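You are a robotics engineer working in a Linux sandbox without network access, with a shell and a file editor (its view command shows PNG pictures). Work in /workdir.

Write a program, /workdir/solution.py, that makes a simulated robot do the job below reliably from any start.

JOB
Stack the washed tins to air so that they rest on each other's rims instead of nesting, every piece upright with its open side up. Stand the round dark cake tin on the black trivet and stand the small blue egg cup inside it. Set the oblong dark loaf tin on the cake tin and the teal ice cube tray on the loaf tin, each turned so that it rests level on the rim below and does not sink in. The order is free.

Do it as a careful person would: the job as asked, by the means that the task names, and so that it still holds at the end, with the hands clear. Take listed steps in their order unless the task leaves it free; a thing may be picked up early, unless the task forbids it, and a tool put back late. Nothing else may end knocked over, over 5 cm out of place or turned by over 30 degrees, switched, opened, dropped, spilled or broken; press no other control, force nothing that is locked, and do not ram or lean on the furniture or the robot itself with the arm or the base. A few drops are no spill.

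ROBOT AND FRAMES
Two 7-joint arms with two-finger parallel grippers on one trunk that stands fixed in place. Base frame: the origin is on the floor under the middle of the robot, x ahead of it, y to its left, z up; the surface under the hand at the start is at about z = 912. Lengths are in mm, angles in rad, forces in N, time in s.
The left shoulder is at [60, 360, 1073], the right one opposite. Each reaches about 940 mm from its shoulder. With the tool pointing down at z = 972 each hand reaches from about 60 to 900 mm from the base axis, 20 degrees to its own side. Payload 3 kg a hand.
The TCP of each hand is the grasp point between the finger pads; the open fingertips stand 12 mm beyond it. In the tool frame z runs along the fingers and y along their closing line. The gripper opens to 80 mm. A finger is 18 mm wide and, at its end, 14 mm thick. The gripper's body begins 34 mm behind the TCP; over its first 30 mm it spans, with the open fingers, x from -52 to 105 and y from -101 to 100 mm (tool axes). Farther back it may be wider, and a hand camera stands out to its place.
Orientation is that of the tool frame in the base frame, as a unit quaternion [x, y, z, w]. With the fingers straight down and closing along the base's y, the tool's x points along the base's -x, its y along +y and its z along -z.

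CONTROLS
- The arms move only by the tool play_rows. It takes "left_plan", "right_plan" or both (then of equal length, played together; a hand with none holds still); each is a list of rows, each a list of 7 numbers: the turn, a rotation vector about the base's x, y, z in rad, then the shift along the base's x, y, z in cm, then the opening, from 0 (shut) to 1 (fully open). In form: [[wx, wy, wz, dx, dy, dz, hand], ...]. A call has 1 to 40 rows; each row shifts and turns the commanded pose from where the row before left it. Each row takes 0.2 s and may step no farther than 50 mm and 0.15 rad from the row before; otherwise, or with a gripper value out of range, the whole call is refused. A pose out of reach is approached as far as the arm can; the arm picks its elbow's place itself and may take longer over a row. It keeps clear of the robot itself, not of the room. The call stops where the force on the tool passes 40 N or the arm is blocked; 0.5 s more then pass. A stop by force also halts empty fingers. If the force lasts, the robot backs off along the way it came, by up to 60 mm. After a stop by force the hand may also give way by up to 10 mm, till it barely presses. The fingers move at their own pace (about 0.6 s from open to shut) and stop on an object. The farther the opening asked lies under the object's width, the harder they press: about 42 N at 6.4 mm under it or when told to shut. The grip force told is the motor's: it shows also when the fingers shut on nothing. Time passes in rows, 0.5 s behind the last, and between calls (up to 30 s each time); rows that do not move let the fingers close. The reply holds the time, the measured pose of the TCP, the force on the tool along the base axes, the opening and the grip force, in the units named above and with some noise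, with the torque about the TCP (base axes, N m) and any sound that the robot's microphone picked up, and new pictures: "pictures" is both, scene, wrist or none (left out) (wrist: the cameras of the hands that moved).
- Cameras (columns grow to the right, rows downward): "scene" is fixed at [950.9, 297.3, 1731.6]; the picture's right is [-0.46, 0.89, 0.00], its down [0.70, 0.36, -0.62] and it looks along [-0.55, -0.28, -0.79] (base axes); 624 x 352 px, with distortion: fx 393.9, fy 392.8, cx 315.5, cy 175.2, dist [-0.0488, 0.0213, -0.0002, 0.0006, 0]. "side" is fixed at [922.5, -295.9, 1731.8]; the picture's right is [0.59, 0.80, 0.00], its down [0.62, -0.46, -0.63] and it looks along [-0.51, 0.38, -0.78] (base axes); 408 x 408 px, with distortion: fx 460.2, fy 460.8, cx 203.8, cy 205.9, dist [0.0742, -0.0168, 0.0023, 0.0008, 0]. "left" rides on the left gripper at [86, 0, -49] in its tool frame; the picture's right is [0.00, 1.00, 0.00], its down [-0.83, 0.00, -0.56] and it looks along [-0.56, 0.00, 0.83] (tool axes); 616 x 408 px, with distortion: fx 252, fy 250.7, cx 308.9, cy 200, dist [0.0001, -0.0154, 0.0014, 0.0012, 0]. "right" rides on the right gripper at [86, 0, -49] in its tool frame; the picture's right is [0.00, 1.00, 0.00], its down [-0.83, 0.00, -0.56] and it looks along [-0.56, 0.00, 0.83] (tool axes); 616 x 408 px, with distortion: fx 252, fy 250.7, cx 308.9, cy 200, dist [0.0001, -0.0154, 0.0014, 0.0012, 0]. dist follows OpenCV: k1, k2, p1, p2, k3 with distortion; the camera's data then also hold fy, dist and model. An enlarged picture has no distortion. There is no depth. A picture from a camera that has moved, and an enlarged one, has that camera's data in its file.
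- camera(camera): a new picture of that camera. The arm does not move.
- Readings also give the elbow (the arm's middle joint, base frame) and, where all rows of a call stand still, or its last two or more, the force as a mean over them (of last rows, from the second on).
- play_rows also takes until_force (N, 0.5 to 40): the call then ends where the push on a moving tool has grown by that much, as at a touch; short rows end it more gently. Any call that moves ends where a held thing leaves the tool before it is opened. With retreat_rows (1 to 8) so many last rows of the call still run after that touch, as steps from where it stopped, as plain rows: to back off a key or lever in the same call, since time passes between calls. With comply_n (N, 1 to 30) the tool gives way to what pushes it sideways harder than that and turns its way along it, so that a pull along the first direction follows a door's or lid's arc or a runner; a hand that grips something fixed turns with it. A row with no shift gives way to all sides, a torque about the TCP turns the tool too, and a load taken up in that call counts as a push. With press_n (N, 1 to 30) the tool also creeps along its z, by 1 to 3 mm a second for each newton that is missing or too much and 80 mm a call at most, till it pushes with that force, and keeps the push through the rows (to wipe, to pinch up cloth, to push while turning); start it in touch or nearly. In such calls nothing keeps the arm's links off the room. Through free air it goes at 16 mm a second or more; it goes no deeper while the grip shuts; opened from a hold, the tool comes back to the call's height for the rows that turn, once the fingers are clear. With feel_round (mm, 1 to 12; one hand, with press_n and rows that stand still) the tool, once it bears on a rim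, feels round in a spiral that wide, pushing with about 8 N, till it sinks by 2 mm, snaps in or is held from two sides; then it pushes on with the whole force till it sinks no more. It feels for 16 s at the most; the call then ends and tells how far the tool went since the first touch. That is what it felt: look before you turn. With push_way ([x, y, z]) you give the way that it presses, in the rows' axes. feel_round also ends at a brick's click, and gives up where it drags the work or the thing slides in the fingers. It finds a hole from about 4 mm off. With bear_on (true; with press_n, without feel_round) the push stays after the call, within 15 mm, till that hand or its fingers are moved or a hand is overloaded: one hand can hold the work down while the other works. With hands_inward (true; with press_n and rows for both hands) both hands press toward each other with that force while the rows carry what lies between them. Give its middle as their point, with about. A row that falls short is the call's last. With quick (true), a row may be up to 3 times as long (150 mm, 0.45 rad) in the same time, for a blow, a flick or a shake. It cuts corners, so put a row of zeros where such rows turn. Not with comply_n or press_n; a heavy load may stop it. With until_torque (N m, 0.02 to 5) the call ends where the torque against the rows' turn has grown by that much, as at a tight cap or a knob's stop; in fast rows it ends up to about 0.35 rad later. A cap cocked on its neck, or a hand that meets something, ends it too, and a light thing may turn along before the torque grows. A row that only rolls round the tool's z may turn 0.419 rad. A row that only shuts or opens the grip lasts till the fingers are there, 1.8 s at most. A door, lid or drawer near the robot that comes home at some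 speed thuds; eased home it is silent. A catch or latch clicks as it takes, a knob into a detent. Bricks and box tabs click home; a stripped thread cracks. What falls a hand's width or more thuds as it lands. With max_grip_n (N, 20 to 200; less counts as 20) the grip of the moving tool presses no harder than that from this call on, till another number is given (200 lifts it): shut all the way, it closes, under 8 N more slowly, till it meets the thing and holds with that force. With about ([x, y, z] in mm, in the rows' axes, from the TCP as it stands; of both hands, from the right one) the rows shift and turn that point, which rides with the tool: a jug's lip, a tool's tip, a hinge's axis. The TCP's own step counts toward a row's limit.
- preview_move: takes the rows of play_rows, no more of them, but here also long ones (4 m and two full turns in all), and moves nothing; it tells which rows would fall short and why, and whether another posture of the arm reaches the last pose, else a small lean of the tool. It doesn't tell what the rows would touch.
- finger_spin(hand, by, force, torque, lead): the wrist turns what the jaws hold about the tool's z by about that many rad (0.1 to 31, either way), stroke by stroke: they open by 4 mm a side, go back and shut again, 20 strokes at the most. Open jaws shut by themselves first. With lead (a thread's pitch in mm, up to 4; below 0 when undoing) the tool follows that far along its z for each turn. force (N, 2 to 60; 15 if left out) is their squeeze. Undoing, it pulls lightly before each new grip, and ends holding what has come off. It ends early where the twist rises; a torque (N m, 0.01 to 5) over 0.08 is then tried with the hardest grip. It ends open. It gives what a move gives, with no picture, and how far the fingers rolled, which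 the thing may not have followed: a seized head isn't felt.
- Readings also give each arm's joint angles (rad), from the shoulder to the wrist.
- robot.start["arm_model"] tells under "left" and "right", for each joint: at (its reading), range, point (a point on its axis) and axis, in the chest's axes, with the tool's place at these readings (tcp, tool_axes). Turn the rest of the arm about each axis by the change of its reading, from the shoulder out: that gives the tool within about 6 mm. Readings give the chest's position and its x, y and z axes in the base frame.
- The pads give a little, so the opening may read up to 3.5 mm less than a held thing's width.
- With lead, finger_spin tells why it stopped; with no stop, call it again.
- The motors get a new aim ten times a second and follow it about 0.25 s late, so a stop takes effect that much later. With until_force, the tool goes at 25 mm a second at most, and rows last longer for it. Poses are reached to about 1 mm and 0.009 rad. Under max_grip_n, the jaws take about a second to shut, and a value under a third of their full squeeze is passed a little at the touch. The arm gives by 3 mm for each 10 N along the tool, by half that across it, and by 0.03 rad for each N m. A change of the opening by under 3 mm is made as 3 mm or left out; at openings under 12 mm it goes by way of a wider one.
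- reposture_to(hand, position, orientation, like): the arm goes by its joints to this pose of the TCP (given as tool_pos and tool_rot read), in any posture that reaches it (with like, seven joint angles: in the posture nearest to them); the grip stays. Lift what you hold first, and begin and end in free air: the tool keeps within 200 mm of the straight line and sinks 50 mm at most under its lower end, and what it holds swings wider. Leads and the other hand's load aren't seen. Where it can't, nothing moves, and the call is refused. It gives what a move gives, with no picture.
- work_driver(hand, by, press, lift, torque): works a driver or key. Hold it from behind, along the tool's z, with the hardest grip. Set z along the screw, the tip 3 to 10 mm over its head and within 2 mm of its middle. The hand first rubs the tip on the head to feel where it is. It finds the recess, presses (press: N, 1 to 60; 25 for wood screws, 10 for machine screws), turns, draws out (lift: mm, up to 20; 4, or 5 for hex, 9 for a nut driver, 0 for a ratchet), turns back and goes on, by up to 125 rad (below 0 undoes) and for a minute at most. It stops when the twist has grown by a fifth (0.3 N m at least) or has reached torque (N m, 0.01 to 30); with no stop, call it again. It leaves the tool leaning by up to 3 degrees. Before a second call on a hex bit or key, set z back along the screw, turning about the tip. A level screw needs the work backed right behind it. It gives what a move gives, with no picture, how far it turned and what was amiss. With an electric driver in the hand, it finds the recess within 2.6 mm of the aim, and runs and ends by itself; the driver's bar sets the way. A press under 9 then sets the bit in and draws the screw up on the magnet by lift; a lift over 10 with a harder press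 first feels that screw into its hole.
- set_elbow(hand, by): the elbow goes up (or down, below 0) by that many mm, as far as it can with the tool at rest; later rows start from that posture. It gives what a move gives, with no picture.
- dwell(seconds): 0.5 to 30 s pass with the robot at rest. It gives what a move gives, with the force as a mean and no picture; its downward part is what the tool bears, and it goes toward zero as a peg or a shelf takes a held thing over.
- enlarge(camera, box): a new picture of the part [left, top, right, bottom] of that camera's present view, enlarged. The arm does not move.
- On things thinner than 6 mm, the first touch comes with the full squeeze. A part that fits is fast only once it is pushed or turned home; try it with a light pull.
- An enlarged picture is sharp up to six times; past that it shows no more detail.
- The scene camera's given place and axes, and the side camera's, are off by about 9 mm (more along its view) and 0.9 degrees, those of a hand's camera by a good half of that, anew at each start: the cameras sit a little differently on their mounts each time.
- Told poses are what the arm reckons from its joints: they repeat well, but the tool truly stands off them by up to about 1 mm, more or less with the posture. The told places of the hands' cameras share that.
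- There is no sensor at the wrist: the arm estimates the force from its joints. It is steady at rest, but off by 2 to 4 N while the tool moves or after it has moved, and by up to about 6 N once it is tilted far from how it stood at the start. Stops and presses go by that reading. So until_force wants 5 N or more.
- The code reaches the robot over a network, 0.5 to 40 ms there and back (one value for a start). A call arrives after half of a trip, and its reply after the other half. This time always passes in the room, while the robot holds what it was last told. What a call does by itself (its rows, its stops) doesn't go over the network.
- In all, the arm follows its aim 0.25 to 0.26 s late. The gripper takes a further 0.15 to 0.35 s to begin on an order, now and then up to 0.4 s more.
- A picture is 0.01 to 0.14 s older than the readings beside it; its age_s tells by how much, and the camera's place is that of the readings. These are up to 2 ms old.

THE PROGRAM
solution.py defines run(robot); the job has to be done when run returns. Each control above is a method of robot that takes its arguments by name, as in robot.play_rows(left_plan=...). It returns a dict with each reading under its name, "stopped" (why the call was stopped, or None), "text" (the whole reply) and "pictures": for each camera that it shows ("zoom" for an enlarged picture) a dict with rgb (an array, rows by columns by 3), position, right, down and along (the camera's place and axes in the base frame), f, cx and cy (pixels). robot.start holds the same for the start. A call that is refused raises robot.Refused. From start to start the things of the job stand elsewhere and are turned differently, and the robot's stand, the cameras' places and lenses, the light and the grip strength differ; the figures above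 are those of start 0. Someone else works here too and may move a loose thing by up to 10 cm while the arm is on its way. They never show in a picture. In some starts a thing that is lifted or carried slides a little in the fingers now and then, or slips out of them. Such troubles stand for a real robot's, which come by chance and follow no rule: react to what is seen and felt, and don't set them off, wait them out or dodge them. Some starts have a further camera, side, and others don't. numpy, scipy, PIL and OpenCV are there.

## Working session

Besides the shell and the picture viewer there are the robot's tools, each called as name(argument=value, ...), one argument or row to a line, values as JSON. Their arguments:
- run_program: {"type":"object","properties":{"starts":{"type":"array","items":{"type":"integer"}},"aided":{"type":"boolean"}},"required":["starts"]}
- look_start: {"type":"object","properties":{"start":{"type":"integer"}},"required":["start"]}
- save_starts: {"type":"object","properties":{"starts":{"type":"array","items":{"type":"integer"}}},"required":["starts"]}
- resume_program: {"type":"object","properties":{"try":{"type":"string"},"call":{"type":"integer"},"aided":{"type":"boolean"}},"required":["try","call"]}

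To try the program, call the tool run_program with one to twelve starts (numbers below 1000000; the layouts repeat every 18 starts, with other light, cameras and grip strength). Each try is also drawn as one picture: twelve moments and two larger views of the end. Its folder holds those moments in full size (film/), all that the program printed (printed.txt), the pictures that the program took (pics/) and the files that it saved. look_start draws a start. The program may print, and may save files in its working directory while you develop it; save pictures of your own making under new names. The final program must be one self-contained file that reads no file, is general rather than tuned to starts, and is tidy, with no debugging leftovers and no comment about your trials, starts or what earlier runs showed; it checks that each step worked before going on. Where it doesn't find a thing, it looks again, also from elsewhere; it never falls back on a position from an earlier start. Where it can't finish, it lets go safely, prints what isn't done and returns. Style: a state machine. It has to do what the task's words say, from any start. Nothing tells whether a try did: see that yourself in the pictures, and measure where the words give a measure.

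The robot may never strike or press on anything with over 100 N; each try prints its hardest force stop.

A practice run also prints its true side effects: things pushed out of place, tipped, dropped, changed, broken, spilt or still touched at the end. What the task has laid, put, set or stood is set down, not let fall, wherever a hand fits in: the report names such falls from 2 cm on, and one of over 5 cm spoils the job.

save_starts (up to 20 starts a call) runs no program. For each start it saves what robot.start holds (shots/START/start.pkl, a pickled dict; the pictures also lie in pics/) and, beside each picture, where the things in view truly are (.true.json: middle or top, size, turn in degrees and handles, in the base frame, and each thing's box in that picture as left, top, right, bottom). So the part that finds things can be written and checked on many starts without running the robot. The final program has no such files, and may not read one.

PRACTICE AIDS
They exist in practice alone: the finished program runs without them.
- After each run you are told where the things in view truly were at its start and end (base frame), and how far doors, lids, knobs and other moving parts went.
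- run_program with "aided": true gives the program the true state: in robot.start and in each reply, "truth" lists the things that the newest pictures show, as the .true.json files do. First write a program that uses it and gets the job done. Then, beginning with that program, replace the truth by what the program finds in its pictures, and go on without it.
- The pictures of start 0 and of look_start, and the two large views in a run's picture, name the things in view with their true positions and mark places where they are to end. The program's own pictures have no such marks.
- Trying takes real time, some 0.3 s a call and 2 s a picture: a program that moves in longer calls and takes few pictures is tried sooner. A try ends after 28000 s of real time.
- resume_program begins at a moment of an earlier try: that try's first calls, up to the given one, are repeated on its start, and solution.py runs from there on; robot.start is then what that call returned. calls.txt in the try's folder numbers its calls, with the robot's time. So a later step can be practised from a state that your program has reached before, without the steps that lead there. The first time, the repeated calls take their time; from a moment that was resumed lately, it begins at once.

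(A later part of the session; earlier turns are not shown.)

```bash
cd /workdir && cat src/e_job.py
```

```text
# ---------------------------------------------------------------- the job

State = Enum("State", "SURVEY CHOOSE APPROACH GRASP LIFT CARRY ALIGN SET_DOWN RELEASE INSPECT SEARCH PUT_BACK "
                      "PARK GIVE_UP END")

ORDER = (CAKE, CUP, LOAF, TRAY)
TRAVEL_HEIGHT = 1170.0
MAX_TRIES = 10
MAX_SEATINGS = 4
LEAST_DEPTH = 12.0  # a thing that has slid till the fingertips are nearer to its rim is taken anew
# Places from which the left hand looks over the table (x, y, z, yaw, pitch); the right hand mirrors them.
SURVEYS = (((470, 220, 1240, 0.0, -0.3), (540, 330, 1200, -1.2, 0.0), (600, 200, 1190, 0.9, -0.25),
            (540, 260, 1290, -0.15, 0.35)),
           ((420, 400, 1280, -0.3, -0.1), (640, 450, 1220, -1.6, -0.1), (660, 190, 1230, 0.0, -0.2)),
           ((450, 190, 1330, 0.5, -0.2), (560, 520, 1260, -0.7, -0.2), (420, 250, 1210, 1.2, 0.1)))


class Job:
    """The state machine. Each state is the method of its name and returns the next state."""

    def __init__(self, robot):
        self.robot = robot
        self.arms = Arms(robot)
        self.room = Room()
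        self.surveys = list(SURVEYS)
        self.handled = set()
        self.placed = set()
        self.tries = Counter()
        self.shunned = []
        self.name = None      # the thing in work
        self.plan = None
        self.origin = None    # where it was taken from
        self.spot = None      # where on the table it is to be set down, if it does not go onto the stack
        self.taken = None     # its pose in the tool frame as the fingers shut
        self.hold = None      # that pose as last measured, while it is held
        self.seatings = 0

    def run(self):
        state = State.SURVEY
        while state is not State.END:
            try:
                state = getattr(self, state.name.lower())()
            except self.robot.Refused as refusal:
                print("A move was refused:", refusal)
                state = State.END if state is State.GIVE_UP else State.GIVE_UP
        for name in ORDER:
            print(f"{name}: {'in place' if name in self.placed else 'NOT in place'}")

    # ------------------------------------------------------------ helpers

    @property
    def hand(self):
        return self.plan.hand

    @property
    def pinch(self):
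        return self.plan.grasp.pinch

    @property
    def goal(self):
        """The planned goal, moved along with the thing that it rests on."""
        return self.room.poses[BELOW[self.name]] @ self.plan.goal

    @staticmethod
    def over(hand, tool):
        return drawn_in(hand, at_height(tool, max(tool[2, 3], TRAVEL_HEIGHT)))

    def rise(self, hand):
        """Takes an empty hand straight out of the things and up."""
        if self.arms.tool(hand)[2, 3] < TRAVEL_HEIGHT - 5:
            self.arms.go(hand, backed_off(self.arms.tool(hand), HOVER), step=17)
            self.arms.go(hand, self.over(hand, self.arms.tool(hand)), step=25)

    def watch(self, hand, pose, make_room=False):
        """Aims an idle hand's camera at the thing in work at `pose`, from that hand's side.
        With make_room the hand moves only if that takes it farther from the other one."""
        point = apply(pose, UP * HEIGHT[self.name])
        place = np.array([np.clip(point[0] - 130, 430, 600), SIDE[hand] * max(SIDE[hand] * point[1] + 360, 150)])
        posts = [vantage(point, place - point[:2], rise) for rise in (330, 300, 270)]
        post = min(posts, key=lambda tool: strain(hand, tool))
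        if not make_room or SIDE[hand] * (post[1, 3] - self.arms.tool(hand)[1, 3]) > 0:
            if not same_pose(post, self.arms.tool(hand), 25, 0.1):
                self.arms.follow({hand: self.arms.route(hand, post)})

    def watchers(self):
        """The cameras that can judge the thing with the fingers round it: a tin is too close to the hand's own."""
        return (OTHER[self.hand],) if self.name in (CAKE, LOAF) else HANDS

    def sight(self, name, views):
        """Looks for a resting thing where it was and, unless it shows as well there, round about."""
        known, others = self.room.poses[name], self.room.without(name)
        if name == CUP and toppled(known):
            found = settle_fallen_cup(known, [view for view in views if view.hand != self.hand], others)
        else:
            here, found = settle(name, known, views, others), locate(name, views, others, known[2, 3], around(known, 130))
            if not sure(found) or found.support < here.support + 0.06:
                found = here
        return found._replace(pose=turned_like(name, found.pose, known))

    def find(self, name, views, area):
        """Looks for a thing in an area of the table. One that has been handled may also be on the stack,
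        lean on something or have toppled."""
        others = self.room.without(name)
        if name not in self.handled:
            return locate(name, views, others, TABLE, area)
        seat = frame(self.room.seat(name))
        levels = (TABLE, area), (seat[2, 3], around(seat, 80))
        level = max((locate(name, views, others, *where) for where in levels), key=evidence)
        if name == CUP:
            fallen = max((locate_fallen_cup(views, others, *where) for where in levels), key=evidence)
            return fallen if sure(fallen) and fallen.share > 1.5 and toppled(fallen.pose) else level
        slants = (TABLE + 10, area), (TABLE + 35, area), (seat[2, 3] - 12, around(seat, 80))
        leaning = max((locate_leaning(name, views, others, *where) for where in slants), key=evidence)
        return leaning if leaning.share > 1.2 and leaning.support > max(level.support + 0.06, 0.65) else level

    def refresh(self, name, views):
        """Updates a resting thing's pose. Returns False if it is plainly gone."""
        found = self.sight(name, views)
        if sure(found):
            self.room.poses[name] = found.pose
        return found.share < 0.3 or found.support > 0.4

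    def still_there(self, views):
        known, found = self.room.poses[self.name], self.sight(self.name, views)
        if sure(found):
            return same_pose(found.pose, known, *((10.0, 0.25) if toppled(known) else (7.0, 0.06)))
        return found.share < 0.3

    def holding(self):
        return self.pinch.least < self.arms.width(self.hand) < self.pinch.most

    def gauge(self, views):
        """Measures how the thing sits in the hand, since it may have turned or slid."""
        tool = self.arms.tool(self.hand)
        found = roam(self.name, tool @ self.taken, views, self.room.without(self.name), IN_HAND[self.name], tool)
        if sure(found):
            self.hold = inverse(tool) @ turned_like(self.name, found.pose, tool @ self.taken)
        self.room.poses[self.name] = tool @ self.hold

    def bring(self, goal):
        """Carries the held thing to over the goal. Returns whether it got there."""
        path, _ = self.room.carry_path(self.hand, self.name, self.arms.tool(self.hand), self.hold, goal)
        arrived = bool(path) and self.arms.lead(self.hand, path)
        self.room.poses[self.name] = self.arms.tool(self.hand) @ self.hold
        return arrived

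    def seated(self, pose):
        """Whether the thing in work would rest level in its place at this pose."""
        seat = frame(self.room.seat(self.name))
        across = self.name != TRAY or abs(math.cos(yaw_of(pose) - yaw_of(self.room.poses[LOAF]))) < 0.5
        return (across and apart(pose, seat) < {CAKE: 12.0, CUP: 60.0, LOAF: 9.0, TRAY: 15.0}[self.name]
                and abs(pose[2, 3] - seat[2, 3]) < 6.0 and tilt_of(pose) < (0.14 if self.name == CUP else 0.06))

    def lower(self, pose):
        """Lowers the held thing to `pose`, and a little farther, till it touches. An early touch is felt twice."""
        there = pose @ inverse(self.hold)
        for force in (6, 8):
            self.arms.go(self.hand, shifted(there, -UP * 10), step=5, until_force=force)
            if self.arms.tool(self.hand)[2, 3] < there[2, 3] + 8 or not self.holding():
                break
        self.room.poses[self.name] = self.arms.tool(self.hand) @ self.hold

    def let_go(self):
        self.arms.grip(self.hand, self.pinch.release)
        self.hold = None
        self.rise(self.hand)

    def shun(self):
        self.shunned.append((self.hand, self.origin @ self.plan.grasp.tool))

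    # ------------------------------------------------------------ states

    def survey(self):
        """Looks over the table, finds the things that are not stacked yet and learns the cameras' mounts."""
        if not self.surveys:
            return State.GIVE_UP
        views = []
        for x, y, z, yaw, pitch in self.surveys.pop(0):
            poses = {hand: frame((x, y * SIDE[hand], z), pointing_down(yaw * SIDE[hand], pitch)) for hand in HANDS}
            self.arms.follow({hand: self.arms.route(hand, pose) for hand, pose in poses.items()})
            views += self.arms.look(*HANDS)
        poses = self.room.poses
        wanted = [name for name in THINGS if name not in self.placed and (name != TRIVET or not self.placed)]
        if not self.arms.mounts:
            poses.update({name: pose for name in wanted for pose in scan(name, views, TABLE, WITHIN_REACH, 3, 1)})
            calibrate(views, poses, self.arms.mounts)
        missing = []
        for name in wanted:
            if name in poses and name != CUP and judge(name, poses[name], views, self.room.without(name)).support > 0.6:
                continue
            found = self.find(name, views, WITHIN_REACH)
            if sure(found):
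                poses[name] = found.pose
            else:
                missing.append(name)
        if missing:
            print("Not found yet:", ", ".join(missing))
            return State.SURVEY
        if not self.room.homes:
            calibrate(views, poses, self.arms.mounts)
            self.room.homes, self.room.relief = dict(poses), relief(views, poses)
        return State.CHOOSE

    def choose(self):
        """Takes the next thing in work and plans its move."""
        self.name = next((name for name in ORDER if name not in self.placed), None)
        if self.name is None:
            return State.END
        self.tries[self.name] += 1
        self.origin, self.seatings = self.room.poses[self.name], 0
        fallen = self.name == CUP and toppled(self.origin)
        if fallen:
            plan = self.room.rescue(self.shunned)
        else:
            plan = self.room.plan(self.name, grasps_of(self.name), self.room.goals(self.name), self.shunned)
        if plan is None or self.tries[self.name] > MAX_TRIES:
            print(f"Found no way to move the {self.name}.")
            return State.GIVE_UP
        self.spot = plan.goal if fallen else None
        self.plan = plan._replace(goal=inverse(self.room.poses[BELOW[self.name]]) @ plan.goal)
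        return State.APPROACH

    def approach(self):
        """Brings the open fingers just over the thing and makes sure that it is still there."""
        hover = backed_off(self.origin @ self.plan.grasp.tool, HOVER)
        self.watch(OTHER[self.hand], self.origin, make_room=True)
        self.arms.opening[self.hand] = self.pinch.opening
        if not (self.arms.go(self.hand, self.over(self.hand, hover))
                and self.arms.go(self.hand, hover, step=10, until_force=10)):
            self.shun()
            return State.SEARCH
        self.watch(OTHER[self.hand], self.origin)
        return State.GRASP if self.still_there(self.arms.look(*HANDS)) else State.SEARCH

    def grasp(self):
        self.handled.add(self.name)
        arrived = self.arms.go(self.hand, self.origin @ self.plan.grasp.tool, step=5, until_force=8)
        if not self.still_there(self.arms.look(*self.watchers())):
            return State.SEARCH
        if arrived:
            self.arms.grip(self.hand, 0.0)
            if self.holding():
                self.hold = self.taken = inverse(self.arms.tool(self.hand)) @ self.origin
                return State.LIFT
            self.arms.grip(self.hand, self.pinch.opening)
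        self.shun()
        return State.SEARCH

    def lift(self):
        arrived = self.arms.go(self.hand, shifted(self.arms.tool(self.hand), UP * CLEARANCE), step=15)
        if not self.holding():
            return State.SEARCH
        if not arrived:
            return State.PUT_BACK
        if self.spot is not None:
            return State.PARK
        self.gauge(self.arms.look(*self.watchers()))
        depth = HEIGHT[self.name] - apply(inverse(self.hold), FINGERTIP)[2]
        return State.CARRY if depth > LEAST_DEPTH else State.PUT_BACK

    def carry(self):
        self.watch(OTHER[self.hand], self.goal, make_room=True)
        arrived = self.bring(self.goal)
        if not self.holding():
            return State.SEARCH
        return State.ALIGN if arrived else State.PUT_BACK

    def align(self):
        """Measures the held thing and the one under it, and brings them in line."""
        self.seatings += 1
        self.watch(OTHER[self.hand], self.goal)
        views = self.arms.look(*HANDS)
        self.gauge([view for view in views if view.hand in self.watchers()])
        if not self.holding():
            return State.SEARCH
        if self.seatings > MAX_SEATINGS or not self.refresh(BELOW[self.name], views):
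            return State.PUT_BACK
        height = max(self.room.poses[self.name][2, 3], self.goal[2, 3] + 15)
        arrived = self.arms.go(self.hand, at_height(self.goal, height) @ inverse(self.hold), step=15)
        return State.SET_DOWN if arrived else State.PUT_BACK

    def set_down(self):
        self.lower(self.goal)
        if not self.holding():
            return State.SEARCH
        self.gauge(self.arms.look(*self.watchers()))
        if self.seated(self.room.poses[self.name]):
            return State.RELEASE
        self.arms.go(self.hand, shifted(self.arms.tool(self.hand), UP * 25), step=15)
        return State.ALIGN

    def release(self):
        self.let_go()
        self.watch(self.hand, self.goal)
        return State.INSPECT

    def inspect(self):
        """With the hands clear, checks that the thing rests as it should."""
        views = self.arms.look(*HANDS)
        known = self.room.poses[self.name]
        found = roam(self.name, known, views, self.room.without(self.name), LOOSE)
        if not sure(found):
            return State.SEARCH
        self.room.poses[self.name] = turned_like(self.name, found.pose, known)
        if self.seated(found.pose):
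            self.placed.add(self.name)
            self.room.poses[self.name] = upright((*found.pose[:2, 3], self.goal[2, 3]), yaw_of(known))
            self.refresh(self.name, views)
        return State.CHOOSE

    def search(self):
        """Finds the thing again after it was moved, missed or lost."""
        last = self.room.poses[self.name]
        if self.hold is not None:
            print(f"The {self.name} slipped out of the fingers.")
            self.hold = None
        self.rise(self.hand)
        self.arms.opening[self.hand] = 80.0
        self.watch(OTHER[self.hand], at_height(last, TABLE), make_room=True)
        point = at_height(last, TABLE + 40)[:3, 3]
        home = (shoulder(self.hand) - point)[:2]
        views = self.arms.look(OTHER[self.hand])
        for angle in (0.0, 0.9, -0.9):
            way = turn(z=angle)[:2, :2] @ home / np.linalg.norm(home)
            post = min((vantage(point, way * distance, 330) for distance in (60, 140, 220, 300)),
                       key=lambda tool: strain(self.hand, tool))
            if strain(self.hand, post) == math.inf:
                continue
            self.arms.go(self.hand, post)
            views += self.arms.look(self.hand)
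            found = self.find(self.name, views, around(last, 200))
            if sure(found):
                self.room.poses[self.name] = found.pose
                return State.CHOOSE
        return State.SURVEY

    def put_back(self):
        """Returns the held thing to where it was taken from."""
        self.shun()
        self.spot = self.origin
        return State.PARK

    def park(self):
        """Sets the held thing down on its spot of the table."""
        self.arms.withdraw(OTHER[self.hand])
        arrived = self.bring(self.spot)
        if not self.holding():
            return State.SEARCH
        if not arrived and self.spot is not self.origin:
            return State.PUT_BACK
        self.lower(self.spot if arrived else at_height(self.room.poses[self.name], TABLE))
        self.let_go()
        return State.SEARCH

    def give_up(self):
        """Sets down what is still held and takes the hands clear."""
        if self.hold is not None:
            self.lower(at_height(self.arms.tool(self.hand) @ self.hold, TABLE))
            self.let_go()
        for hand in HANDS:
            self.rise(hand)
        return State.END


def run(robot):
    Job(robot).run()
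```

```bash
cd /workdir && sed -n 1,400p runs/012_start37/out.txt | cut -c1-220 | sed -n 40,140p
```

```text
CHOOSE egg cup #14 t 105.9
     egg cup right cost 9.6 g [ 0.  0. 50.] gc 1.4 at [ 720. -230.  963.] to [727.  90. 986.] twist 1.58 1.72 stretch 549 678
APPROACH egg cup #15 t 105.9
     sight egg cup sup 0.91 share 1.29 err [-2.1, 2.1, 0.6] yaw 0.0 tilt 0.0/0
GRASP egg cup #16 t 121.1
     sight egg cup sup 0.84 share 0.86 err [-2.6, 2.4, 0.6] yaw 0.0 tilt 0.0/0
     w 47.2 slide [-1.0, 0.4, -0.3] [0.0, -0.4, -0.3] F [0.0, 1.5, -0.4]
LIFT egg cup #17 t 126.4
     roam egg cup sup 0.87 share 0.60 err [-2.2, 2.4, 0.7] yaw 0.0 tilt 0.5/0
     w 47.2 slide [-3.2, 0.4, -1.7] [-0.0, 0.3, -0.3] F [0.4, 0.5, -3.1]
CARRY egg cup #18 t 127.5
     w 47.2 slide [-3.2, 0.4, -1.7] [-0.0, 0.3, -0.3] F [0.5, -0.4, -2.8]
PUT_BACK egg cup #19 t 130.9
     w 47.2 slide [-3.2, 0.4, -1.7] [-0.0, 0.3, -0.3] F [0.5, -0.4, -2.8]
PARK egg cup #20 t 130.9
     move {'right': [0.6, 0.7, 11.0]} SHORT stopped in row 10 (right hand): the force on the tool changed by as much as was asked; the commanded 
SEARCH egg cup #21 t 142.6
     !! MOVED egg cup [720.0, -231.0, 982.0] -> [723.0, -231.0, 943.0] yaw -166.0 -166.0 tilt 0 (in work: egg cup)
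     find egg cup sup 0.74 share 0.90 err [0.9, 0.9, 0.1] yaw 0.0 tilt 0.0/0
CHOOSE egg cup #22 t 147.5
     egg cup right cost 10.4 g [ 0.  0. 50.] gc 1.4 at [ 724. -230.  962.] to [727.  90. 986.] twist 2.14 1.72 stretch 539 678
APPROACH egg cup #23 t 147.5
     sight egg cup sup 0.93 share 0.98 err [-3.3, 1.3, 0.2] yaw 0.0 tilt 0.0/0
GRASP egg cup #24 t 167.7
     sight egg cup sup 0.85 share 0.62 err [-3.5, 1.3, -0.0] yaw 0.0 tilt 0.0/0
     w 47.0 slide [-0.3, 0.2, 0.2] [0.0, 0.1, -0.3] F [1.4, -0.3, -0.6]
LIFT egg cup #25 t 173.2
     roam egg cup sup 0.85 share 0.36 err [-1.8, 1.7, 0.7] yaw 0.0 tilt 0.4/0
     w 47.0 slide [-3.5, -0.1, -1.7] [0.0, 0.4, -0.3] F [2.4, 1.1, -4.2]
CARRY egg cup #26 t 174.3
     w 47.0 slide [-3.5, -0.1, -1.7] [0.0, 0.4, -0.3] F [2.5, 0.4, -3.7]
PUT_BACK egg cup #27 t 176.9
     w 47.0 slide [-3.5, -0.1, -1.7] [0.0, 0.4, -0.3] F [2.5, 0.4, -3.7]
PARK egg cup #28 t 176.9
     move {'right': [0.4, 0.1, 11.0]} SHORT stopped in row 10 (right hand): the force on the tool changed by as much as was asked; the commanded 
SEARCH egg cup #29 t 188.6
     !! MOVED egg cup [722.0, -232.0, 981.0] -> [726.0, -231.0, 943.0] yaw -166.0 -166.0 tilt 0 (in work: egg cup)
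     find egg cup sup 0.74 share 0.90 err [1.8, 1.0, 0.1] yaw 0.0 tilt 0.0/0
CHOOSE egg cup #30 t 194.4
     egg cup right cost 13.2 g [ 0.  0. 50.] gc 1.4 at [ 728. -230.  962.] to [727.  90. 986.] twist 1.58 1.72 stretch 556 678
APPROACH egg cup #31 t 194.4
     sight egg cup sup 0.86 share 1.33 err [-2.1, 2.5, 0.4] yaw 0.0 tilt 0.0/0
GRASP egg cup #32 t 212.8
     sight egg cup sup 0.86 share 0.86 err [-2.7, 2.6, 0.3] yaw 0.0 tilt 0.0/0
     w 47.0 slide [-0.0, -0.3, -0.0] [0.1, 0.1, -0.1] F [1.4, -0.2, -1.9]
LIFT egg cup #33 t 218.3
     roam egg cup sup 0.86 share 0.58 err [-2.0, 1.8, 1.6] yaw 0.0 tilt 0.6/0
     w 47.0 slide [-3.2, 0.1, -2.5] [0.1, 0.6, -0.1] F [1.4, 0.0, -3.9]
CARRY egg cup #34 t 219.5
     w 47.0 slide [-3.2, 0.1, -2.5] [0.1, 0.6, -0.1] F [1.7, -0.7, -2.6]
PUT_BACK egg cup #35 t 222.8
     w 47.0 slide [-3.2, 0.1, -2.5] [0.1, 0.6, -0.1] F [1.7, -0.7, -2.6]
PARK egg cup #36 t 222.8
     move {'right': [-0.0, 0.6, 11.9]} SHORT stopped in row 9 (right hand): the force on the tool changed by as much as was asked; the commanded  
SEARCH egg cup #37 t 234.3
     !! MOVED egg cup [727.0, -230.0, 981.0] -> [729.0, -232.0, 943.0] yaw -166.0 -166.0 tilt 0 (in work: egg cup)
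     find egg cup sup 0.76 share 0.88 err [1.7, 2.3, 0.1] yaw 0.0 tilt 0.0/0
CHOOSE egg cup #38 t 239.2
     egg cup right cost 14.3 g [ 0.  0. 50.] gc 1.4 at [ 731. -230.  962.] to [727.  90. 986.] twist 2.15 1.72 stretch 546 678
APPROACH egg cup #39 t 239.2
     sight egg cup sup 0.90 share 0.98 err [-2.3, 1.7, 0.2] yaw 0.0 tilt 0.0/0
GRASP egg cup #40 t 258.9
     sight egg cup sup 0.83 share 0.62 err [-3.2, 1.6, 0.1] yaw 0.0 tilt 0.0/0
     w 47.0 slide [0.0, 0.1, -0.4] [0.2, 0.3, -0.4] F [1.8, 0.4, -1.4]
LIFT egg cup #41 t 264.5
     roam egg cup sup 0.85 share 0.38 err [-2.4, 1.3, 1.0] yaw 0.0 tilt 0.4/0
     w 47.0 slide [-3.3, -0.3, -2.2] [0.2, 0.6, -0.3] F [2.5, 0.0, -2.1]
CARRY egg cup #42 t 265.6
     w 47.0 slide [-3.3, -0.3, -2.2] [0.2, 0.6, -0.3] F [1.8, -1.6, -1.3]
PUT_BACK egg cup #43 t 268.9
     w 47.0 slide [-3.3, -0.3, -2.2] [0.2, 0.6, -0.3] F [1.8, -1.6, -1.3]
PARK egg cup #44 t 268.9
     move {'right': [0.9, -0.1, 10.8]} SHORT stopped in row 10 (right hand): the force on the tool changed by as much as was asked; the commanded 
SEARCH egg cup #45 t 280.4
     !! MOVED egg cup [729.0, -231.0, 981.0] -> [733.0, -231.0, 943.0] yaw -165.0 -165.0 tilt 0 (in work: egg cup)
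     find egg cup sup 0.72 share 0.88 err [1.6, 1.4, 0.1] yaw 0.0 tilt 0.0/0
CHOOSE egg cup #46 t 286.2
     egg cup right cost 15.4 g [ 0.  0. 49.] gc 0.9 at [ 735. -230.  961.] to [699.  72. 984.] twist -0.72 2.01 stretch 644 659
APPROACH egg cup #47 t 286.2
     sight egg cup sup 0.83 share 1.20 err [2.7, 3.0, 0.3] yaw 0.0 tilt 0.0/0
GRASP egg cup #48 t 302.0
     sight egg cup sup 0.77 share 0.64 err [3.1, 2.8, 0.3] yaw 0.0 tilt 0.0/0
     w 48.4 slide [0.2, 0.2, 0.3] [-0.1, 0.1, -0.3] F [-0.4, 2.0, -0.6]
LIFT egg cup #49 t 307.7
     roam egg cup sup 0.85 share 0.50 err [0.5, 2.3, 1.1] yaw 0.0 tilt 1.3/0
     w 48.4 slide [0.0, 1.2, -1.3] [-0.2, 1.4, -0.3] F [1.0, 0.8, -2.5]
CARRY egg cup #50 t 308.8
     w 48.4 slide [0.0, 1.2, -1.3] [-0.2, 1.4, -0.3] F [1.5, 0.3, -1.5]
ALIGN egg cup #51 t 321.0
     roam egg cup sup 0.69 share 0.64 err [-2.7, 0.8, -0.6] yaw 0.0 tilt 0.7/1
     sight cake tin sup 0.69 share 1.32 err [-0.6, 1.5, 1.9] yaw 0.0 tilt 0.1/0
     w 48.4 slide [-1.8, -0.5, 0.8] [-0.1, 2.0, -0.3] F [1.3, 1.3, -0.9]
SET_DOWN egg cup #52 t 322.7
     move {'right': [0.7, 0.4, 8.7]} SHORT stopped in row 23 (right hand): the force on the tool changed by as much as was asked; the commanded 
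     roam egg cup sup 0.85 share 0.36 err [-1.0, 0.7, 1.2] yaw 0.0 tilt 0.8/2
     w 48.4 slide [0.3, -0.1, -1.0] [-0.1, 1.2, -0.3] F [1.8, 0.2, -2.3]
RELEASE egg cup #53 t 328.0
INSPECT egg cup #54 t 337.7
     roam egg cup sup 0.82 share 1.73 err [-0.2, 2.2, 2.4] yaw 0.0 tilt 1.2/0
     sight egg cup sup 0.81 share 1.73 err [-0.3, 1.3, 1.6] yaw 0.0 tilt 0.0/0
CHOOSE egg cup #55 t 337.7
```

```bash
cd /workdir && cat src/a_geom.py src/c_plan.py src/d_arms.py
```

```text
"""Stack washed tins to air: cake tin on the trivet, egg cup inside, loaf tin and ice cube tray crosswise on top.

Poses are 4 x 4 matrices in the base frame (mm). A thing's frame has its origin in the middle of its foot,
x along its length and z up.
"""
import math
from collections import Counter, namedtuple
from enum import Enum

import cv2
import numpy as np
from scipy import fft, ndimage, optimize
from scipy.spatial.transform import Rotation

TRIVET, CAKE, CUP, LOAF, TRAY = "trivet", "cake tin", "egg cup", "loaf tin", "ice cube tray"
THINGS = (TRIVET, CAKE, CUP, LOAF, TRAY)
BELOW = {CAKE: TRIVET, CUP: CAKE, LOAF: CAKE, TRAY: LOAF}
HEIGHT = {TRIVET: 18.0, CAKE: 75.0, CUP: 62.0, LOAF: 70.0, TRAY: 32.0}
SPAN = {TRIVET: 92.0, CAKE: 113.0, CUP: 41.0, LOAF: 144.0, TRAY: 145.0}
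TIN_FLOOR = 4.0
TRAY_PITCH = 35.8
CUP_PROFILE = ((0, 21.0), (3, 21.0), (7, 15.5), (12, 11.5), (25, 11.0), (28, 16.0), (35, 21.5), (62, 24.5))  # z, radius
CUP_LYING = 1.51  # tilt of the egg cup on its side
CUP_MIDDLE_LYING = 23.0
TABLE = 912.0
WITHIN_REACH = (260.0, 920.0, -660.0, 660.0)
HANDS = ("left", "right")
SIDE = {"left": 1.0, "right": -1.0}
OTHER = {"left": "right", "right": "left"}
UP = np.array([0.0, 0.0, 1.0])


# ---------------------------------------------------------------- poses

def frame(position=(0, 0, 0), rotation=None):
    pose = np.eye(4)
    pose[:3, 3] = position
    if rotation is not None:
        pose[:3, :3] = rotation
    return pose


def turn(x=0.0, y=0.0, z=0.0):
    return cv2.Rodrigues(np.array([x, y, z], float))[0]


def turn_vector(rotation):
    return Rotation.from_matrix(rotation).as_rotvec()


def upright(position, yaw=0.0):
    return frame(position, turn(z=yaw))


def lying(middle, heading, tilt=CUP_LYING):
    """The egg cup's pose when it has toppled toward `heading`; its -x is then up."""
    return frame(middle, turn(z=heading) @ turn(y=tilt)) @ frame(-UP * HEIGHT[CUP] / 2)


def pointing_down(yaw=0.0, pitch=0.0, roll=0.0):
    """Tool axes. At yaw 0 the camera is on the robot's side; a positive pitch lowers the camera's side."""
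    return turn(z=yaw) @ np.diag([-1.0, 1.0, -1.0]) @ turn(y=-pitch) @ turn(x=roll)


def shifted(pose, shift):
    return frame(pose[:3, 3] + shift, pose[:3, :3])


def inverse(pose):
    return frame(-pose[:3, :3].T @ pose[:3, 3], pose[:3, :3].T)


def apply(pose, points):
    return np.asarray(points, float) @ pose[:3, :3].T + pose[:3, 3]


def wrap(angle, period=2 * math.pi):
    return (angle + period / 2) % period - period / 2


def yaw_of(pose):
    return math.atan2(pose[1, 0], pose[0, 0])


def tilt_of(pose):
    return math.acos(np.clip(pose[2, 2], -1, 1))


def toppled(pose):
    return tilt_of(pose) > 0.6


def apart(a, b):
    """Level distance between two poses."""
    return float(np.linalg.norm(a[:2, 3] - b[:2, 3]))


def same_pose(a, b, shift, angle):
    swing = turn_vector(a[:3, :3] @ b[:3, :3].T)
    return np.linalg.norm(a[:3, 3] - b[:3, 3]) < shift and np.linalg.norm(swing) < angle


def turned_like(name, pose, model):
    """Of the poses that the thing's symmetry makes equal to `pose`, the one turned most like `model`."""
    angle = turn_vector(pose[:3, :3].T @ model[:3, :3])[2]
    return pose @ frame(rotation=turn(z=angle if name in (CAKE, CUP) else angle - wrap(angle, math.pi)))


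def around(pose, reach):
    """A square of the table as (x from, x to, y from, y to)."""
    x, y = pose[:2, 3]
    return x - reach, x + reach, y - reach, y + reach


# ---------------------------------------------------------------- shapes

def circle(radius, z, step):
    """Points of a level circle and its outward normals."""
    angles = np.linspace(0, 2 * math.pi, max(12, int(2 * math.pi * radius / step)), endpoint=False)
    normals = np.c_[np.cos(angles), np.sin(angles), 0 * angles]
    return normals * radius + z * UP, normals


def segment(start, end, normal, step):
    start, end = np.array(start, float), np.array(end, float)
    count = max(1, round(np.linalg.norm(end - start) / step))
    along = (np.arange(count)[:, None] + 0.5) / count
    return start + along * (end - start), np.tile(np.array(normal, float), (count, 1))


def oblong(half_x, half_y, corner, z, step, middle=(0, 0)):
    """Points of the straight sides of a level rounded rectangle and their outward normals."""
    a, b = half_x - corner, half_y - corner
    sides = [segment((-a, s * half_y, z), (a, s * half_y, z), (0, s, 0), step) for s in (-1, 1)]
    sides += [segment((s * half_x, -b, z), (s * half_x, b, z), (s, 0, 0), step) for s in (-1, 1)]
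    return np.vstack([p for p, _ in sides]) + (*middle, 0), np.vstack([n for _, n in sides])


SKIN = {name: np.vstack([points for points, _ in rings]) for name, rings in {
    CAKE: [circle(102, 0, 20), circle(60, 0, 30), circle(102, 37, 20), circle(106, 74, 20)],
    CUP: [circle(21, 0, 10), circle(23, 32, 10), circle(25, 62, 10)],
    LOAF: [oblong(105, 47, 0, 0, 15), oblong(60, 20, 0, 0, 30), oblong(111, 52, 0, 35, 15),
           oblong(125, 65, 0, 68, 15)],
    TRAY: [oblong(123, 42, 0, 0, 15), oblong(80, 15, 0, 0, 30), oblong(135, 53, 0, 31, 15)],
}.items()}


def distance_to(name, pose, points):
    """Rough distance from points to the body of a thing; below zero inside it."""
    x, y, z = apply(inverse(pose), points).T
    top = HEIGHT[name]
    if name in (LOAF, TRAY):
        rise = np.clip(z / top, 0, 1)
        half_x, half_y = (105 + 13 * rise, 47 + 10 * rise) if name == LOAF else (123 + 12 * rise, 42 + 11 * rise)
        dx, dy = np.abs(x) - half_x, np.abs(y) - half_y
        out = np.hypot(np.maximum(dx, 0), np.maximum(dy, 0)) + np.minimum(np.maximum(dx, dy), 0)
    else:
        out = np.hypot(x, y) - {TRIVET: 90.0, CAKE: 99.0, CUP: 25.0}[name]

    def slab(side, low, high):
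        over = np.maximum(z - high, low - z)
        return np.hypot(np.maximum(side, 0), np.maximum(over, 0)) + np.minimum(np.maximum(side, over), 0)

    if name not in (CAKE, LOAF):
        return slab(out, 0, top)
    lip = 6.0 if name == CAKE else 8.0
    return np.minimum.reduce([slab(np.abs(out + 1.5) - 1.5, 0, top), slab(out, 0, TIN_FLOOR),
                              slab(np.abs(out - lip / 2) - lip / 2, top - 4, top)])


def grid(xs, ys, zs):
    return np.stack(np.meshgrid(xs, ys, zs), -1).reshape(-1, 3).astype(float)


PALM = np.vstack([grid(np.linspace(-33, 33, 4), np.linspace(-101, 101, 13), (-34, -64, -94)),
                  grid((-52, 52, 70, 88, 105), np.linspace(-45, 45, 5), (-34, -64)),
                  circle(62, -130, 25)[0], circle(85, -165, 25)[0], circle(62, -230, 40)[0]])


def fingers(opening):
    """Points on the outside of both fingers in the tool frame."""
    outline = np.array([(0, 12), (14, 12), (14, 1), (14, -9), (21, -18), (28, -28)], float)
    return np.array([(x, s * (opening / 2 + y), z) for y, z in outline for x in (-9, 9) for s in (-1, 1)])


# ---------------------------------------------------------------- reach

MAX_STRETCH = 703.0
CAMERA = np.array([86.0, 0.0, -49.0])
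FINGERTIP = np.array([0.0, 0.0, 12.0])


def shoulder(hand):
    return np.array([60.0, 360.0 * SIDE[hand], 1073.0])


def stretch(hand, tool):
    """Distance from the shoulder to the wrist for this tool pose."""
    way = tool[:3, 3] - 207.0 * tool[:3, 2] - shoulder(hand)
    along = way @ tool[:3, 2]
    return math.hypot(np.linalg.norm(way - along * tool[:3, 2]) - 88.0, along)


def bearing(hand, tool):
    way = tool[:3, 3] - 207.0 * tool[:3, 2] - shoulder(hand)
    return math.atan2(way[1], way[0])


def twist(hand, tool):
    """How far the last joint is turned from the middle of its range."""
    yaw = math.atan2(-tool[1, 0] - tool[0, 1], tool[1, 1] - tool[0, 0])
    return wrap(yaw - bearing(hand, tool) + SIDE[hand] * math.pi / 4)


def strain(hand, tool):
    """Cost of a tool pose for the arm; infinite out of reach."""
    length, angle = stretch(hand, tool), abs(twist(hand, tool))
    if length > MAX_STRETCH or length < 250 or angle > 2.6:
        return math.inf
    across = -SIDE[hand] * tool[1, 3]
    outward = (turn(z=-bearing(hand, tool)) @ tool[:3, 2])[0]
    wrist_height = tool[2, 3] - 207.0 * tool[2, 2] - 88.0 * outward - TABLE
    excesses = ((length - 660) / 30, (320 - length) / 70, (angle - 1.5) / 0.8, (across - 60) / 130,
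                (130 - wrist_height) / 20)
    return sum(max(0.0, excess) ** 2 for excess in excesses)


def drawn_in(hand, tool):
    """The tool pose, drawn level toward the shoulder as far as the arm's length demands."""
    way = (shoulder(hand) - tool[:3, 3]) * (1, 1, 0)
    poses = [shifted(tool, way * part) for part in np.arange(0, 0.5, 0.01)]
    return next((pose for pose in poses if stretch(hand, pose) < MAX_STRETCH - 12), tool)


def vantage(point, away, rise):
    """The tool pose whose camera looks at a point from `away` (x, y) and `rise` off, past the fingers."""
    rotation = pointing_down(math.atan2(-away[1], -away[0]), math.atan2(math.hypot(*away), rise) - 0.42)
    return frame(point + (*away, rise) - rotation @ CAMERA, rotation)


def glide(hand, start, end, about=(0, 0, 0), step=40.0, swing=0.13):
    """Tool poses from start (left out) to end. The tool point `about` goes straight,
    and the tool turns the way round that the last joint allows."""
    yaw = twist(hand, end) + bearing(hand, end) - twist(hand, start) - bearing(hand, start)
    rest = turn_vector(start[:3, :3].T @ turn(z=-yaw) @ end[:3, :3])
    first, last = apply(start, about), apply(end, about)
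    angle = abs(yaw) + np.linalg.norm(rest)
    length = np.linalg.norm(last - first) + angle * np.linalg.norm(about)
    count = max(1, math.ceil(max(length / step, angle / swing)))
    poses = []
    for part in np.arange(1, count + 1) / count:
        rotation = turn(z=part * yaw) @ start[:3, :3] @ turn(*part * rest)
        poses.append(frame(first + part * (last - first) - rotation @ about, rotation))
    return poses


# ---------------------------------------------------------------- grasps and plans

Pinch = namedtuple("Pinch", "opening release least most")  # finger gaps: before, after, and while it holds
Grasp = namedtuple("Grasp", "tool pinch cost")
Plan = namedtuple("Plan", "hand grasp goal cost")

HOVER = 50.0
CLEARANCE = 38.0
SAG = 20.0
PINCH = {CAKE: Pinch(40.0, 30.0, 1.2, 12.0), LOAF: Pinch(38.0, 32.0, 1.2, 12.0), TRAY: Pinch(27.0, 24.0, 2.0, 12.0),
         CUP: Pinch(80.0, 68.0, 36.0, 54.0)}


def grasps_of(name):
    """Tool poses in the thing's frame. Tins are pinched deep on a wall, so that the lip lies over the pads."""
    found = []

    def add(position, rotation, cost):
        found.append(Grasp(frame(position, rotation), PINCH[name], cost))

    for flip in (0.0, math.pi):
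        if name == CAKE:
            for angle in np.radians(np.arange(0, 360, 15)):
                add(turn(z=angle) @ (0, 96.5, 52), pointing_down(angle + flip), 0.0)
        elif name == LOAF:
            for angle, out, lean, cost in ((0, 52.0, 0.14, 0.0), (1, 112.5, 0.17, 3.0),
                                           (2, 52.0, 0.14, 0.0), (3, 112.5, 0.17, 3.0)):
                wall = turn(z=angle * math.pi / 2)
                add(wall @ (0, out, 48), wall @ turn(x=-lean) @ pointing_down(flip), cost)
        elif name == TRAY:
            for row in range(-2, 3):
                for pitch in (0.0, -0.15):
                    add((row * TRAY_PITCH, 0, 22), pointing_down(flip, pitch), 1.2 * row ** 2 - 8 * pitch)
        else:
            for angle in np.radians(np.arange(0, 180, 15)):
                for pitch in (0.0, -0.17, -0.28):
                    add((0, 0, 47 - 12 * pitch), pointing_down(angle + flip, pitch), -5 * pitch)
    return found


def righting_grasps():
    """Leaning grasps on the bowl of the fallen egg cup, with which it can be stood up."""
    return [Grasp(frame((0, 0, 47), pointing_down(flip, pitch)), PINCH[CUP]._replace(opening=opening), cost)
            for flip, pitch in ((math.pi, -1.13), (math.pi, -1.05), (math.pi, -1.2), (0.0, 0.68))
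            for opening, cost in ((76.0, 0.0), (64.0, 1.0))]


def freeing_grasps():
    """Grasps on the fallen egg cup from straight above: on the bowl, on the stem and from end to end."""
    bowl, stem, ends = Pinch(66.0, 66.0, 36.0, 54.0), Pinch(40.0, 40.0, 15.0, 34.0), Pinch(78.0, 78.0, 54.0, 68.0)
    ways = ((0, 45, 0, bowl, 0.0), (19, 45, 0, bowl, 6.0), (0, 19, 0, stem, 1.0), (12, 31, 1, ends, 3.0),
            (22, 31, 1, ends, 5.0))
    return [Grasp(frame((-rise, 0, z), pointing_down(0.0, CUP_LYING) @ turn(z=flip + across * math.pi / 2)), pinch, cost)
            for rise, z, across, pinch, cost in ways for flip in (0.0, math.pi)]


def backed_off(tool, distance):
    return shifted(tool, -distance * tool[:3, 2])


def at_height(pose, height):
    return shifted(pose, UP * (height - pose[2, 3]))


def poised(name, goal):
    """The pose from which a thing is lowered to the goal; the egg cup has the cake tin's wall to clear."""
    wall = HEIGHT[CAKE] - TIN_FLOOR - 6 if name == CUP and goal[2, 3] > TABLE + 10 else 0.0
    return shifted(goal, UP * (wall + CLEARANCE))


def crowding(gap, wanted=14.0, least=2.0):
    """Cost of passing a thing at this distance."""
    return math.inf if gap < least else 6.0 * (max(0.0, wanted - gap) / wanted) ** 2


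class Room:
    """Where the things of the job are believed to be, and what else stands about."""

    def __init__(self):
        self.poses = {}
        self.homes = {}
        self.relief = np.zeros(RELIEF_GRID.shape[:2])

    def without(self, name):
        return {other: pose for other, pose in self.poses.items() if other != name}

    def seat(self, name):
        """Where the middle of the thing's foot belongs."""
        return self.poses[BELOW[name]][:3, 3] + UP * (TIN_FLOOR if name == CUP else HEIGHT[BELOW[name]])

    def gap(self, points, name):
        """Distance from points to the things other than the named one."""
        return min(distance_to(other, pose, points).min() for other, pose in self.without(name).items())

    def clutter(self, points):
        """Cost of bringing these points near whatever else stands about."""
        cells = np.rint((points - RELIEF_GRID[0, 0])[:, :2] / RELIEF_CELL).astype(int)
        rows, columns = np.clip(cells, 0, np.array(self.relief.shape) - 1).T
        return max(0.0, (self.relief[rows, columns] + 10 - points[:, 2]).max()) / 6

    def hand_cost(self, hand, tool, opening, name, pose):
        """Cost of having the hand at `tool` while it is about to take, or to let go of, the thing at `pose`.
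        A tin is best held on the side that hides least of it from the other hand's camera."""
        palm = apply(tool, PALM)
        points = np.vstack([palm, apply(tool, fingers(opening))])
        gap = min(self.gap(points, name), distance_to(name, pose, palm).min() + 4, points[:, 2].min() - TABLE + 6)
        cost = crowding(gap) + self.clutter(points)
        if name in (CAKE, LOAF):
            x, y = (tool[:2, 3] - pose[:2, 3]) / apart(tool, pose)
            cost += 1.5 * max(0.0, -SIDE[hand] * y) + 1.5 * max(0.0, x - 0.3)
        return cost

    def carry_path(self, hand, name, tool, hold, goal, step=25.0):
        """Tool poses that take the lifted thing clear of what is in the way to over the goal; and their cost."""
        start, grasp = tool @ hold, inverse(hold)
        swing = start[:3, :3] @ goal[:3, :3].T
        yaw = math.atan2(swing[1, 0] - swing[0, 1], swing[0, 0] + swing[1, 1])
        level = frame(start[:3, 3], turn(z=yaw) @ goal[:3, :3]) if toppled(start) == toppled(goal) else start
        body = np.vstack([apply(hold, SKIN[name]), apply(hold, SKIN[name] - UP * SAG), PALM, fingers(10)])
        end = poised(name, goal)
        away = (start[:3, 3] - goal[:3, 3]) * (1, 1, 0)
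        away /= max(np.linalg.norm(away), 1e-6)
        least = min(2.0, self.gap(apply(tool, body), name) - 1)
        best = [], math.inf
        for extra in (0.0, 25.0, 60.0, 100.0):
            height = max(start[2, 3], end[2, 3]) + extra
            for dodge, angle in ((0, 0), (35, 0), (35, 0.9), (35, -0.9), (70, 0), (70, 2.0), (70, -2.0)):
                high = at_height(shifted(level, dodge * turn(z=angle) @ away), height)
                path = [tool]
                for pose in (drawn_in(hand, high @ grasp), at_height(end, height) @ grasp, end @ grasp):
                    path += glide(hand, path[-1], pose, hold[:3, 3], step, 0.09)
                cost = 0.03 * extra + 0.01 * dodge + 0.3 * max(strain(hand, pose) for pose in path[1:])
                if cost < best[1]:
                    points = np.vstack([apply(pose, body) for pose in path[1:]])
                    cost += crowding(self.gap(points, name), least=least) + self.clutter(points)
                    if cost < best[1]:
                        best = path[1:], cost
        return best

    def plan(self, name, grasps, goals, shunned):
        """The best hand, grasp and goal for moving a thing to one of the (pose, cost) goals, or None."""
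        start, options = self.poses[name], []
        for hand in HANDS:
            for grasp in grasps:
                tool = start @ grasp.tool
                take = grasp.cost + strain(hand, tool) + 0.5 * strain(hand, backed_off(tool, HOVER))
                take += self.hand_cost(hand, tool, grasp.pinch.opening, name, start)
                take += 0.002 * abs(tool[1, 3] - shoulder(hand)[1])
                take += sum(3.0 for side, tried in shunned if side == hand and same_pose(tried, tool, 25, 0.4))
                if take == math.inf or tool[2, 2] > -0.6:
                    continue
                for goal, cost in goals:
                    there = goal @ grasp.tool
                    cost += 0.5 * strain(hand, there) + strain(hand, poised(name, goal) @ grasp.tool)
                    cost += take + 0.3 * abs(twist(hand, there) - twist(hand, tool))
                    options.append(Plan(hand, grasp, goal, cost))
        shortlist = []
        for hand, grasp, goal, cost in sorted(options, key=lambda option: option.cost)[:800]:
            there = goal @ grasp.tool
            cost += self.hand_cost(hand, there, grasp.pinch.release, name, goal)
            shortlist.append(Plan(hand, grasp, goal, cost))
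        best = Plan(None, None, None, math.inf)
        for rank, (hand, grasp, goal, cost) in enumerate(sorted(shortlist, key=lambda option: option.cost)[:80]):
            if cost >= best.cost - 0.5 or (rank >= 20 and best.hand):
                break
            lifted = shifted(start @ grasp.tool, UP * CLEARANCE)
            cost += self.carry_path(hand, name, lifted, inverse(grasp.tool), goal, 45.0)[1]
            if cost < best.cost:
                best = Plan(hand, grasp, goal, cost)
        return best if best.hand else None

    def goals(self, name):
        """Where the thing belongs, as (pose, cost) choices."""
        seat = self.seat(name)
        if name == TRAY:
            return [(upright(seat, yaw_of(self.poses[LOAF]) + across + skew), 3.0 * abs(skew))
                    for across in (-math.pi / 2, math.pi / 2) for skew in (0.0, -0.25, 0.25)]
        yaws = yaw_of(self.poses[name]) + np.radians(np.arange(0, 360, 15))
        if name == CUP:
            shifts = [size * turn(z=angle) @ (-1, 0, 0) for size in (15, 32, 48) for angle in (-0.6, 0.6)]
            return [(upright(seat + shift, yaw), np.linalg.norm(shift) / 30) for shift in shifts for yaw in yaws[::2]]
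        if name == LOAF:
            return [(upright(seat, yaw), self.hindrance(upright(seat, yaw))) for yaw in yaws]
        return [(upright(seat, yaw), 0.0) for yaw in yaws]

    def spots(self):
        """Free places for the egg cup, as (position, cost): on the table, since things stood there or on both sides."""
        cup, cake, trivet = (at_height(self.homes[name], TABLE)[:3, 3] for name in (CUP, CAKE, TRIVET))
        places = [start + part * (end - start) for start, end in ((cup, trivet), (cake, cup), (cake, trivet))
                  for part in (0.0, 0.12, 0.24)]
        rings = [circle(30, 25, 15)[0] + place for place in places]
        return [(place, crowding(self.gap(ring, CUP), wanted=60.0, least=15.0) + self.clutter(ring))
                for place, ring in zip(places, rings)]

    def rescue(self, shunned):
        """A plan to stand the fallen egg cup up or, if it lies awkwardly for that, to lay it where it does not."""
        def awkward(pose):
            tool, pinch, _ = righting_grasps()[0]
            return min(strain(hand, pose @ tool) + self.hand_cost(hand, pose @ tool, pinch.opening, CUP, pose)
                       for hand in HANDS)

        spots = [(place, yaw, cost) for place, cost in self.spots() if cost < math.inf
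                 for yaw in np.radians(np.arange(0, 360, 20))]
        standing = [(upright(place, yaw), cost) for place, yaw, cost in spots]
        flat = [(pose := lying(place + UP * CUP_MIDDLE_LYING, yaw), 10 + cost + awkward(pose)) for place, yaw, cost in spots]
        plans = self.plan(CUP, righting_grasps(), standing, shunned), self.plan(CUP, freeing_grasps(), flat, shunned)
        return min(filter(None, plans), key=lambda plan: plan.cost, default=None)

    def hindrance(self, loaf):
        """How awkward a loaf tin at this pose makes it to lift the tray and to lay it across."""
        rib = frame((0, 0, HEIGHT[LOAF] + 22 + CLEARANCE))
        ends = [loaf @ rib @ frame((0, y, 0)) for y in (-TRAY_PITCH, TRAY_PITCH)]
        cost = min(strain(hand, frame(end[:3, 3], pointing_down())) for hand in HANDS for end in ends)
        column = apply(self.poses[TRAY], SKIN[TRAY])
        column[:, 2] = loaf[2, 3] + HEIGHT[LOAF] - 2
        return min(cost + min(crowding(distance_to(LOAF, loaf, column).min(), wanted=30.0), 4.0) / 2, 5.0)


# ---------------------------------------------------------------- the arms

class Arms:
    """Moves the hands along lists of tool poses, takes their pictures and keeps the newest readings."""

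    def __init__(self, robot):
        self.robot = robot
        self.readings = dict(robot.start)
        self.opening = {hand: 80.0 for hand in HANDS}
        self.mounts = {}

    def note(self, reply):
        self.readings.update(reply)
        return reply

    def tool(self, hand):
        rotation = Rotation.from_quat(self.readings[hand + "_tool_rot"]).as_matrix()
        return frame(self.readings[hand + "_tool_pos"], rotation)

    def width(self, hand):
        return float(self.readings[hand + "_gripper_width"])

    def rows(self, hand, path, count):
        rows, before = [], self.tool(hand)
        for pose in path + path[-1:] * (count - len(path)):
            swing = turn_vector(pose[:3, :3] @ before[:3, :3].T)
            shift = (pose[:3, 3] - before[:3, 3]) / 10
            rows.append([*map(float, swing), *map(float, shift), self.opening[hand] / 80.0])
            before = pose
        return rows

    def follow(self, paths, **options):
        """Plays a path for one hand or both. Returns whether they arrived."""
        count = max(map(len, paths.values()))
        plans = {hand + "_plan": self.rows(hand, path, count) for hand, path in paths.items()}
        for first in range(0, count, 40):
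            part = {key: rows[first:first + 40] for key, rows in plans.items()}
            if self.note(self.robot.play_rows(pictures="none", **part, **options))["stopped"]:
                break
        return all(same_pose(self.tool(hand), path[-1], 4.0, 0.05) for hand, path in paths.items())

    def route(self, hand, *poses, step=40.0):
        path = [self.tool(hand)]
        for pose in poses:
            path += glide(hand, path[-1], pose, step=step)
        return path[1:]

    def lead(self, hand, path, **options):
        """Plays a path for the hand that has the right of way: the other one withdraws if it is in the way."""
        if self.follow({hand: path}, **options):
            return True
        if "other arm" not in self.readings["text"]:
            return False
        self.withdraw(OTHER[hand])
        reached = int(np.argmin([np.linalg.norm(apply(pose, PALM) - apply(self.tool(hand), PALM)) for pose in path]))
        return self.follow({hand: self.route(hand, path[reached]) + path[reached + 1:]}, **options)

    def go(self, hand, *poses, step=40.0, **options):
        return self.lead(hand, self.route(hand, *poses, step=step), **options)

    def withdraw(self, hand):
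        self.follow({hand: self.route(hand, frame((440, 500 * SIDE[hand], 1270), pointing_down()))})

    def grip(self, hand, opening):
        self.opening[hand] = opening
        self.follow({hand: [self.tool(hand)] * 2})

    def look(self, *hands):
        views = []
        for hand in hands:
            picture = self.note(self.robot.camera(camera=hand))["pictures"][hand]
            tools, widths = ({side: read(side) for side in HANDS} for read in (self.tool, self.width))
            views.append(View(hand, picture, self.mounts, tools, widths))
        return views
```

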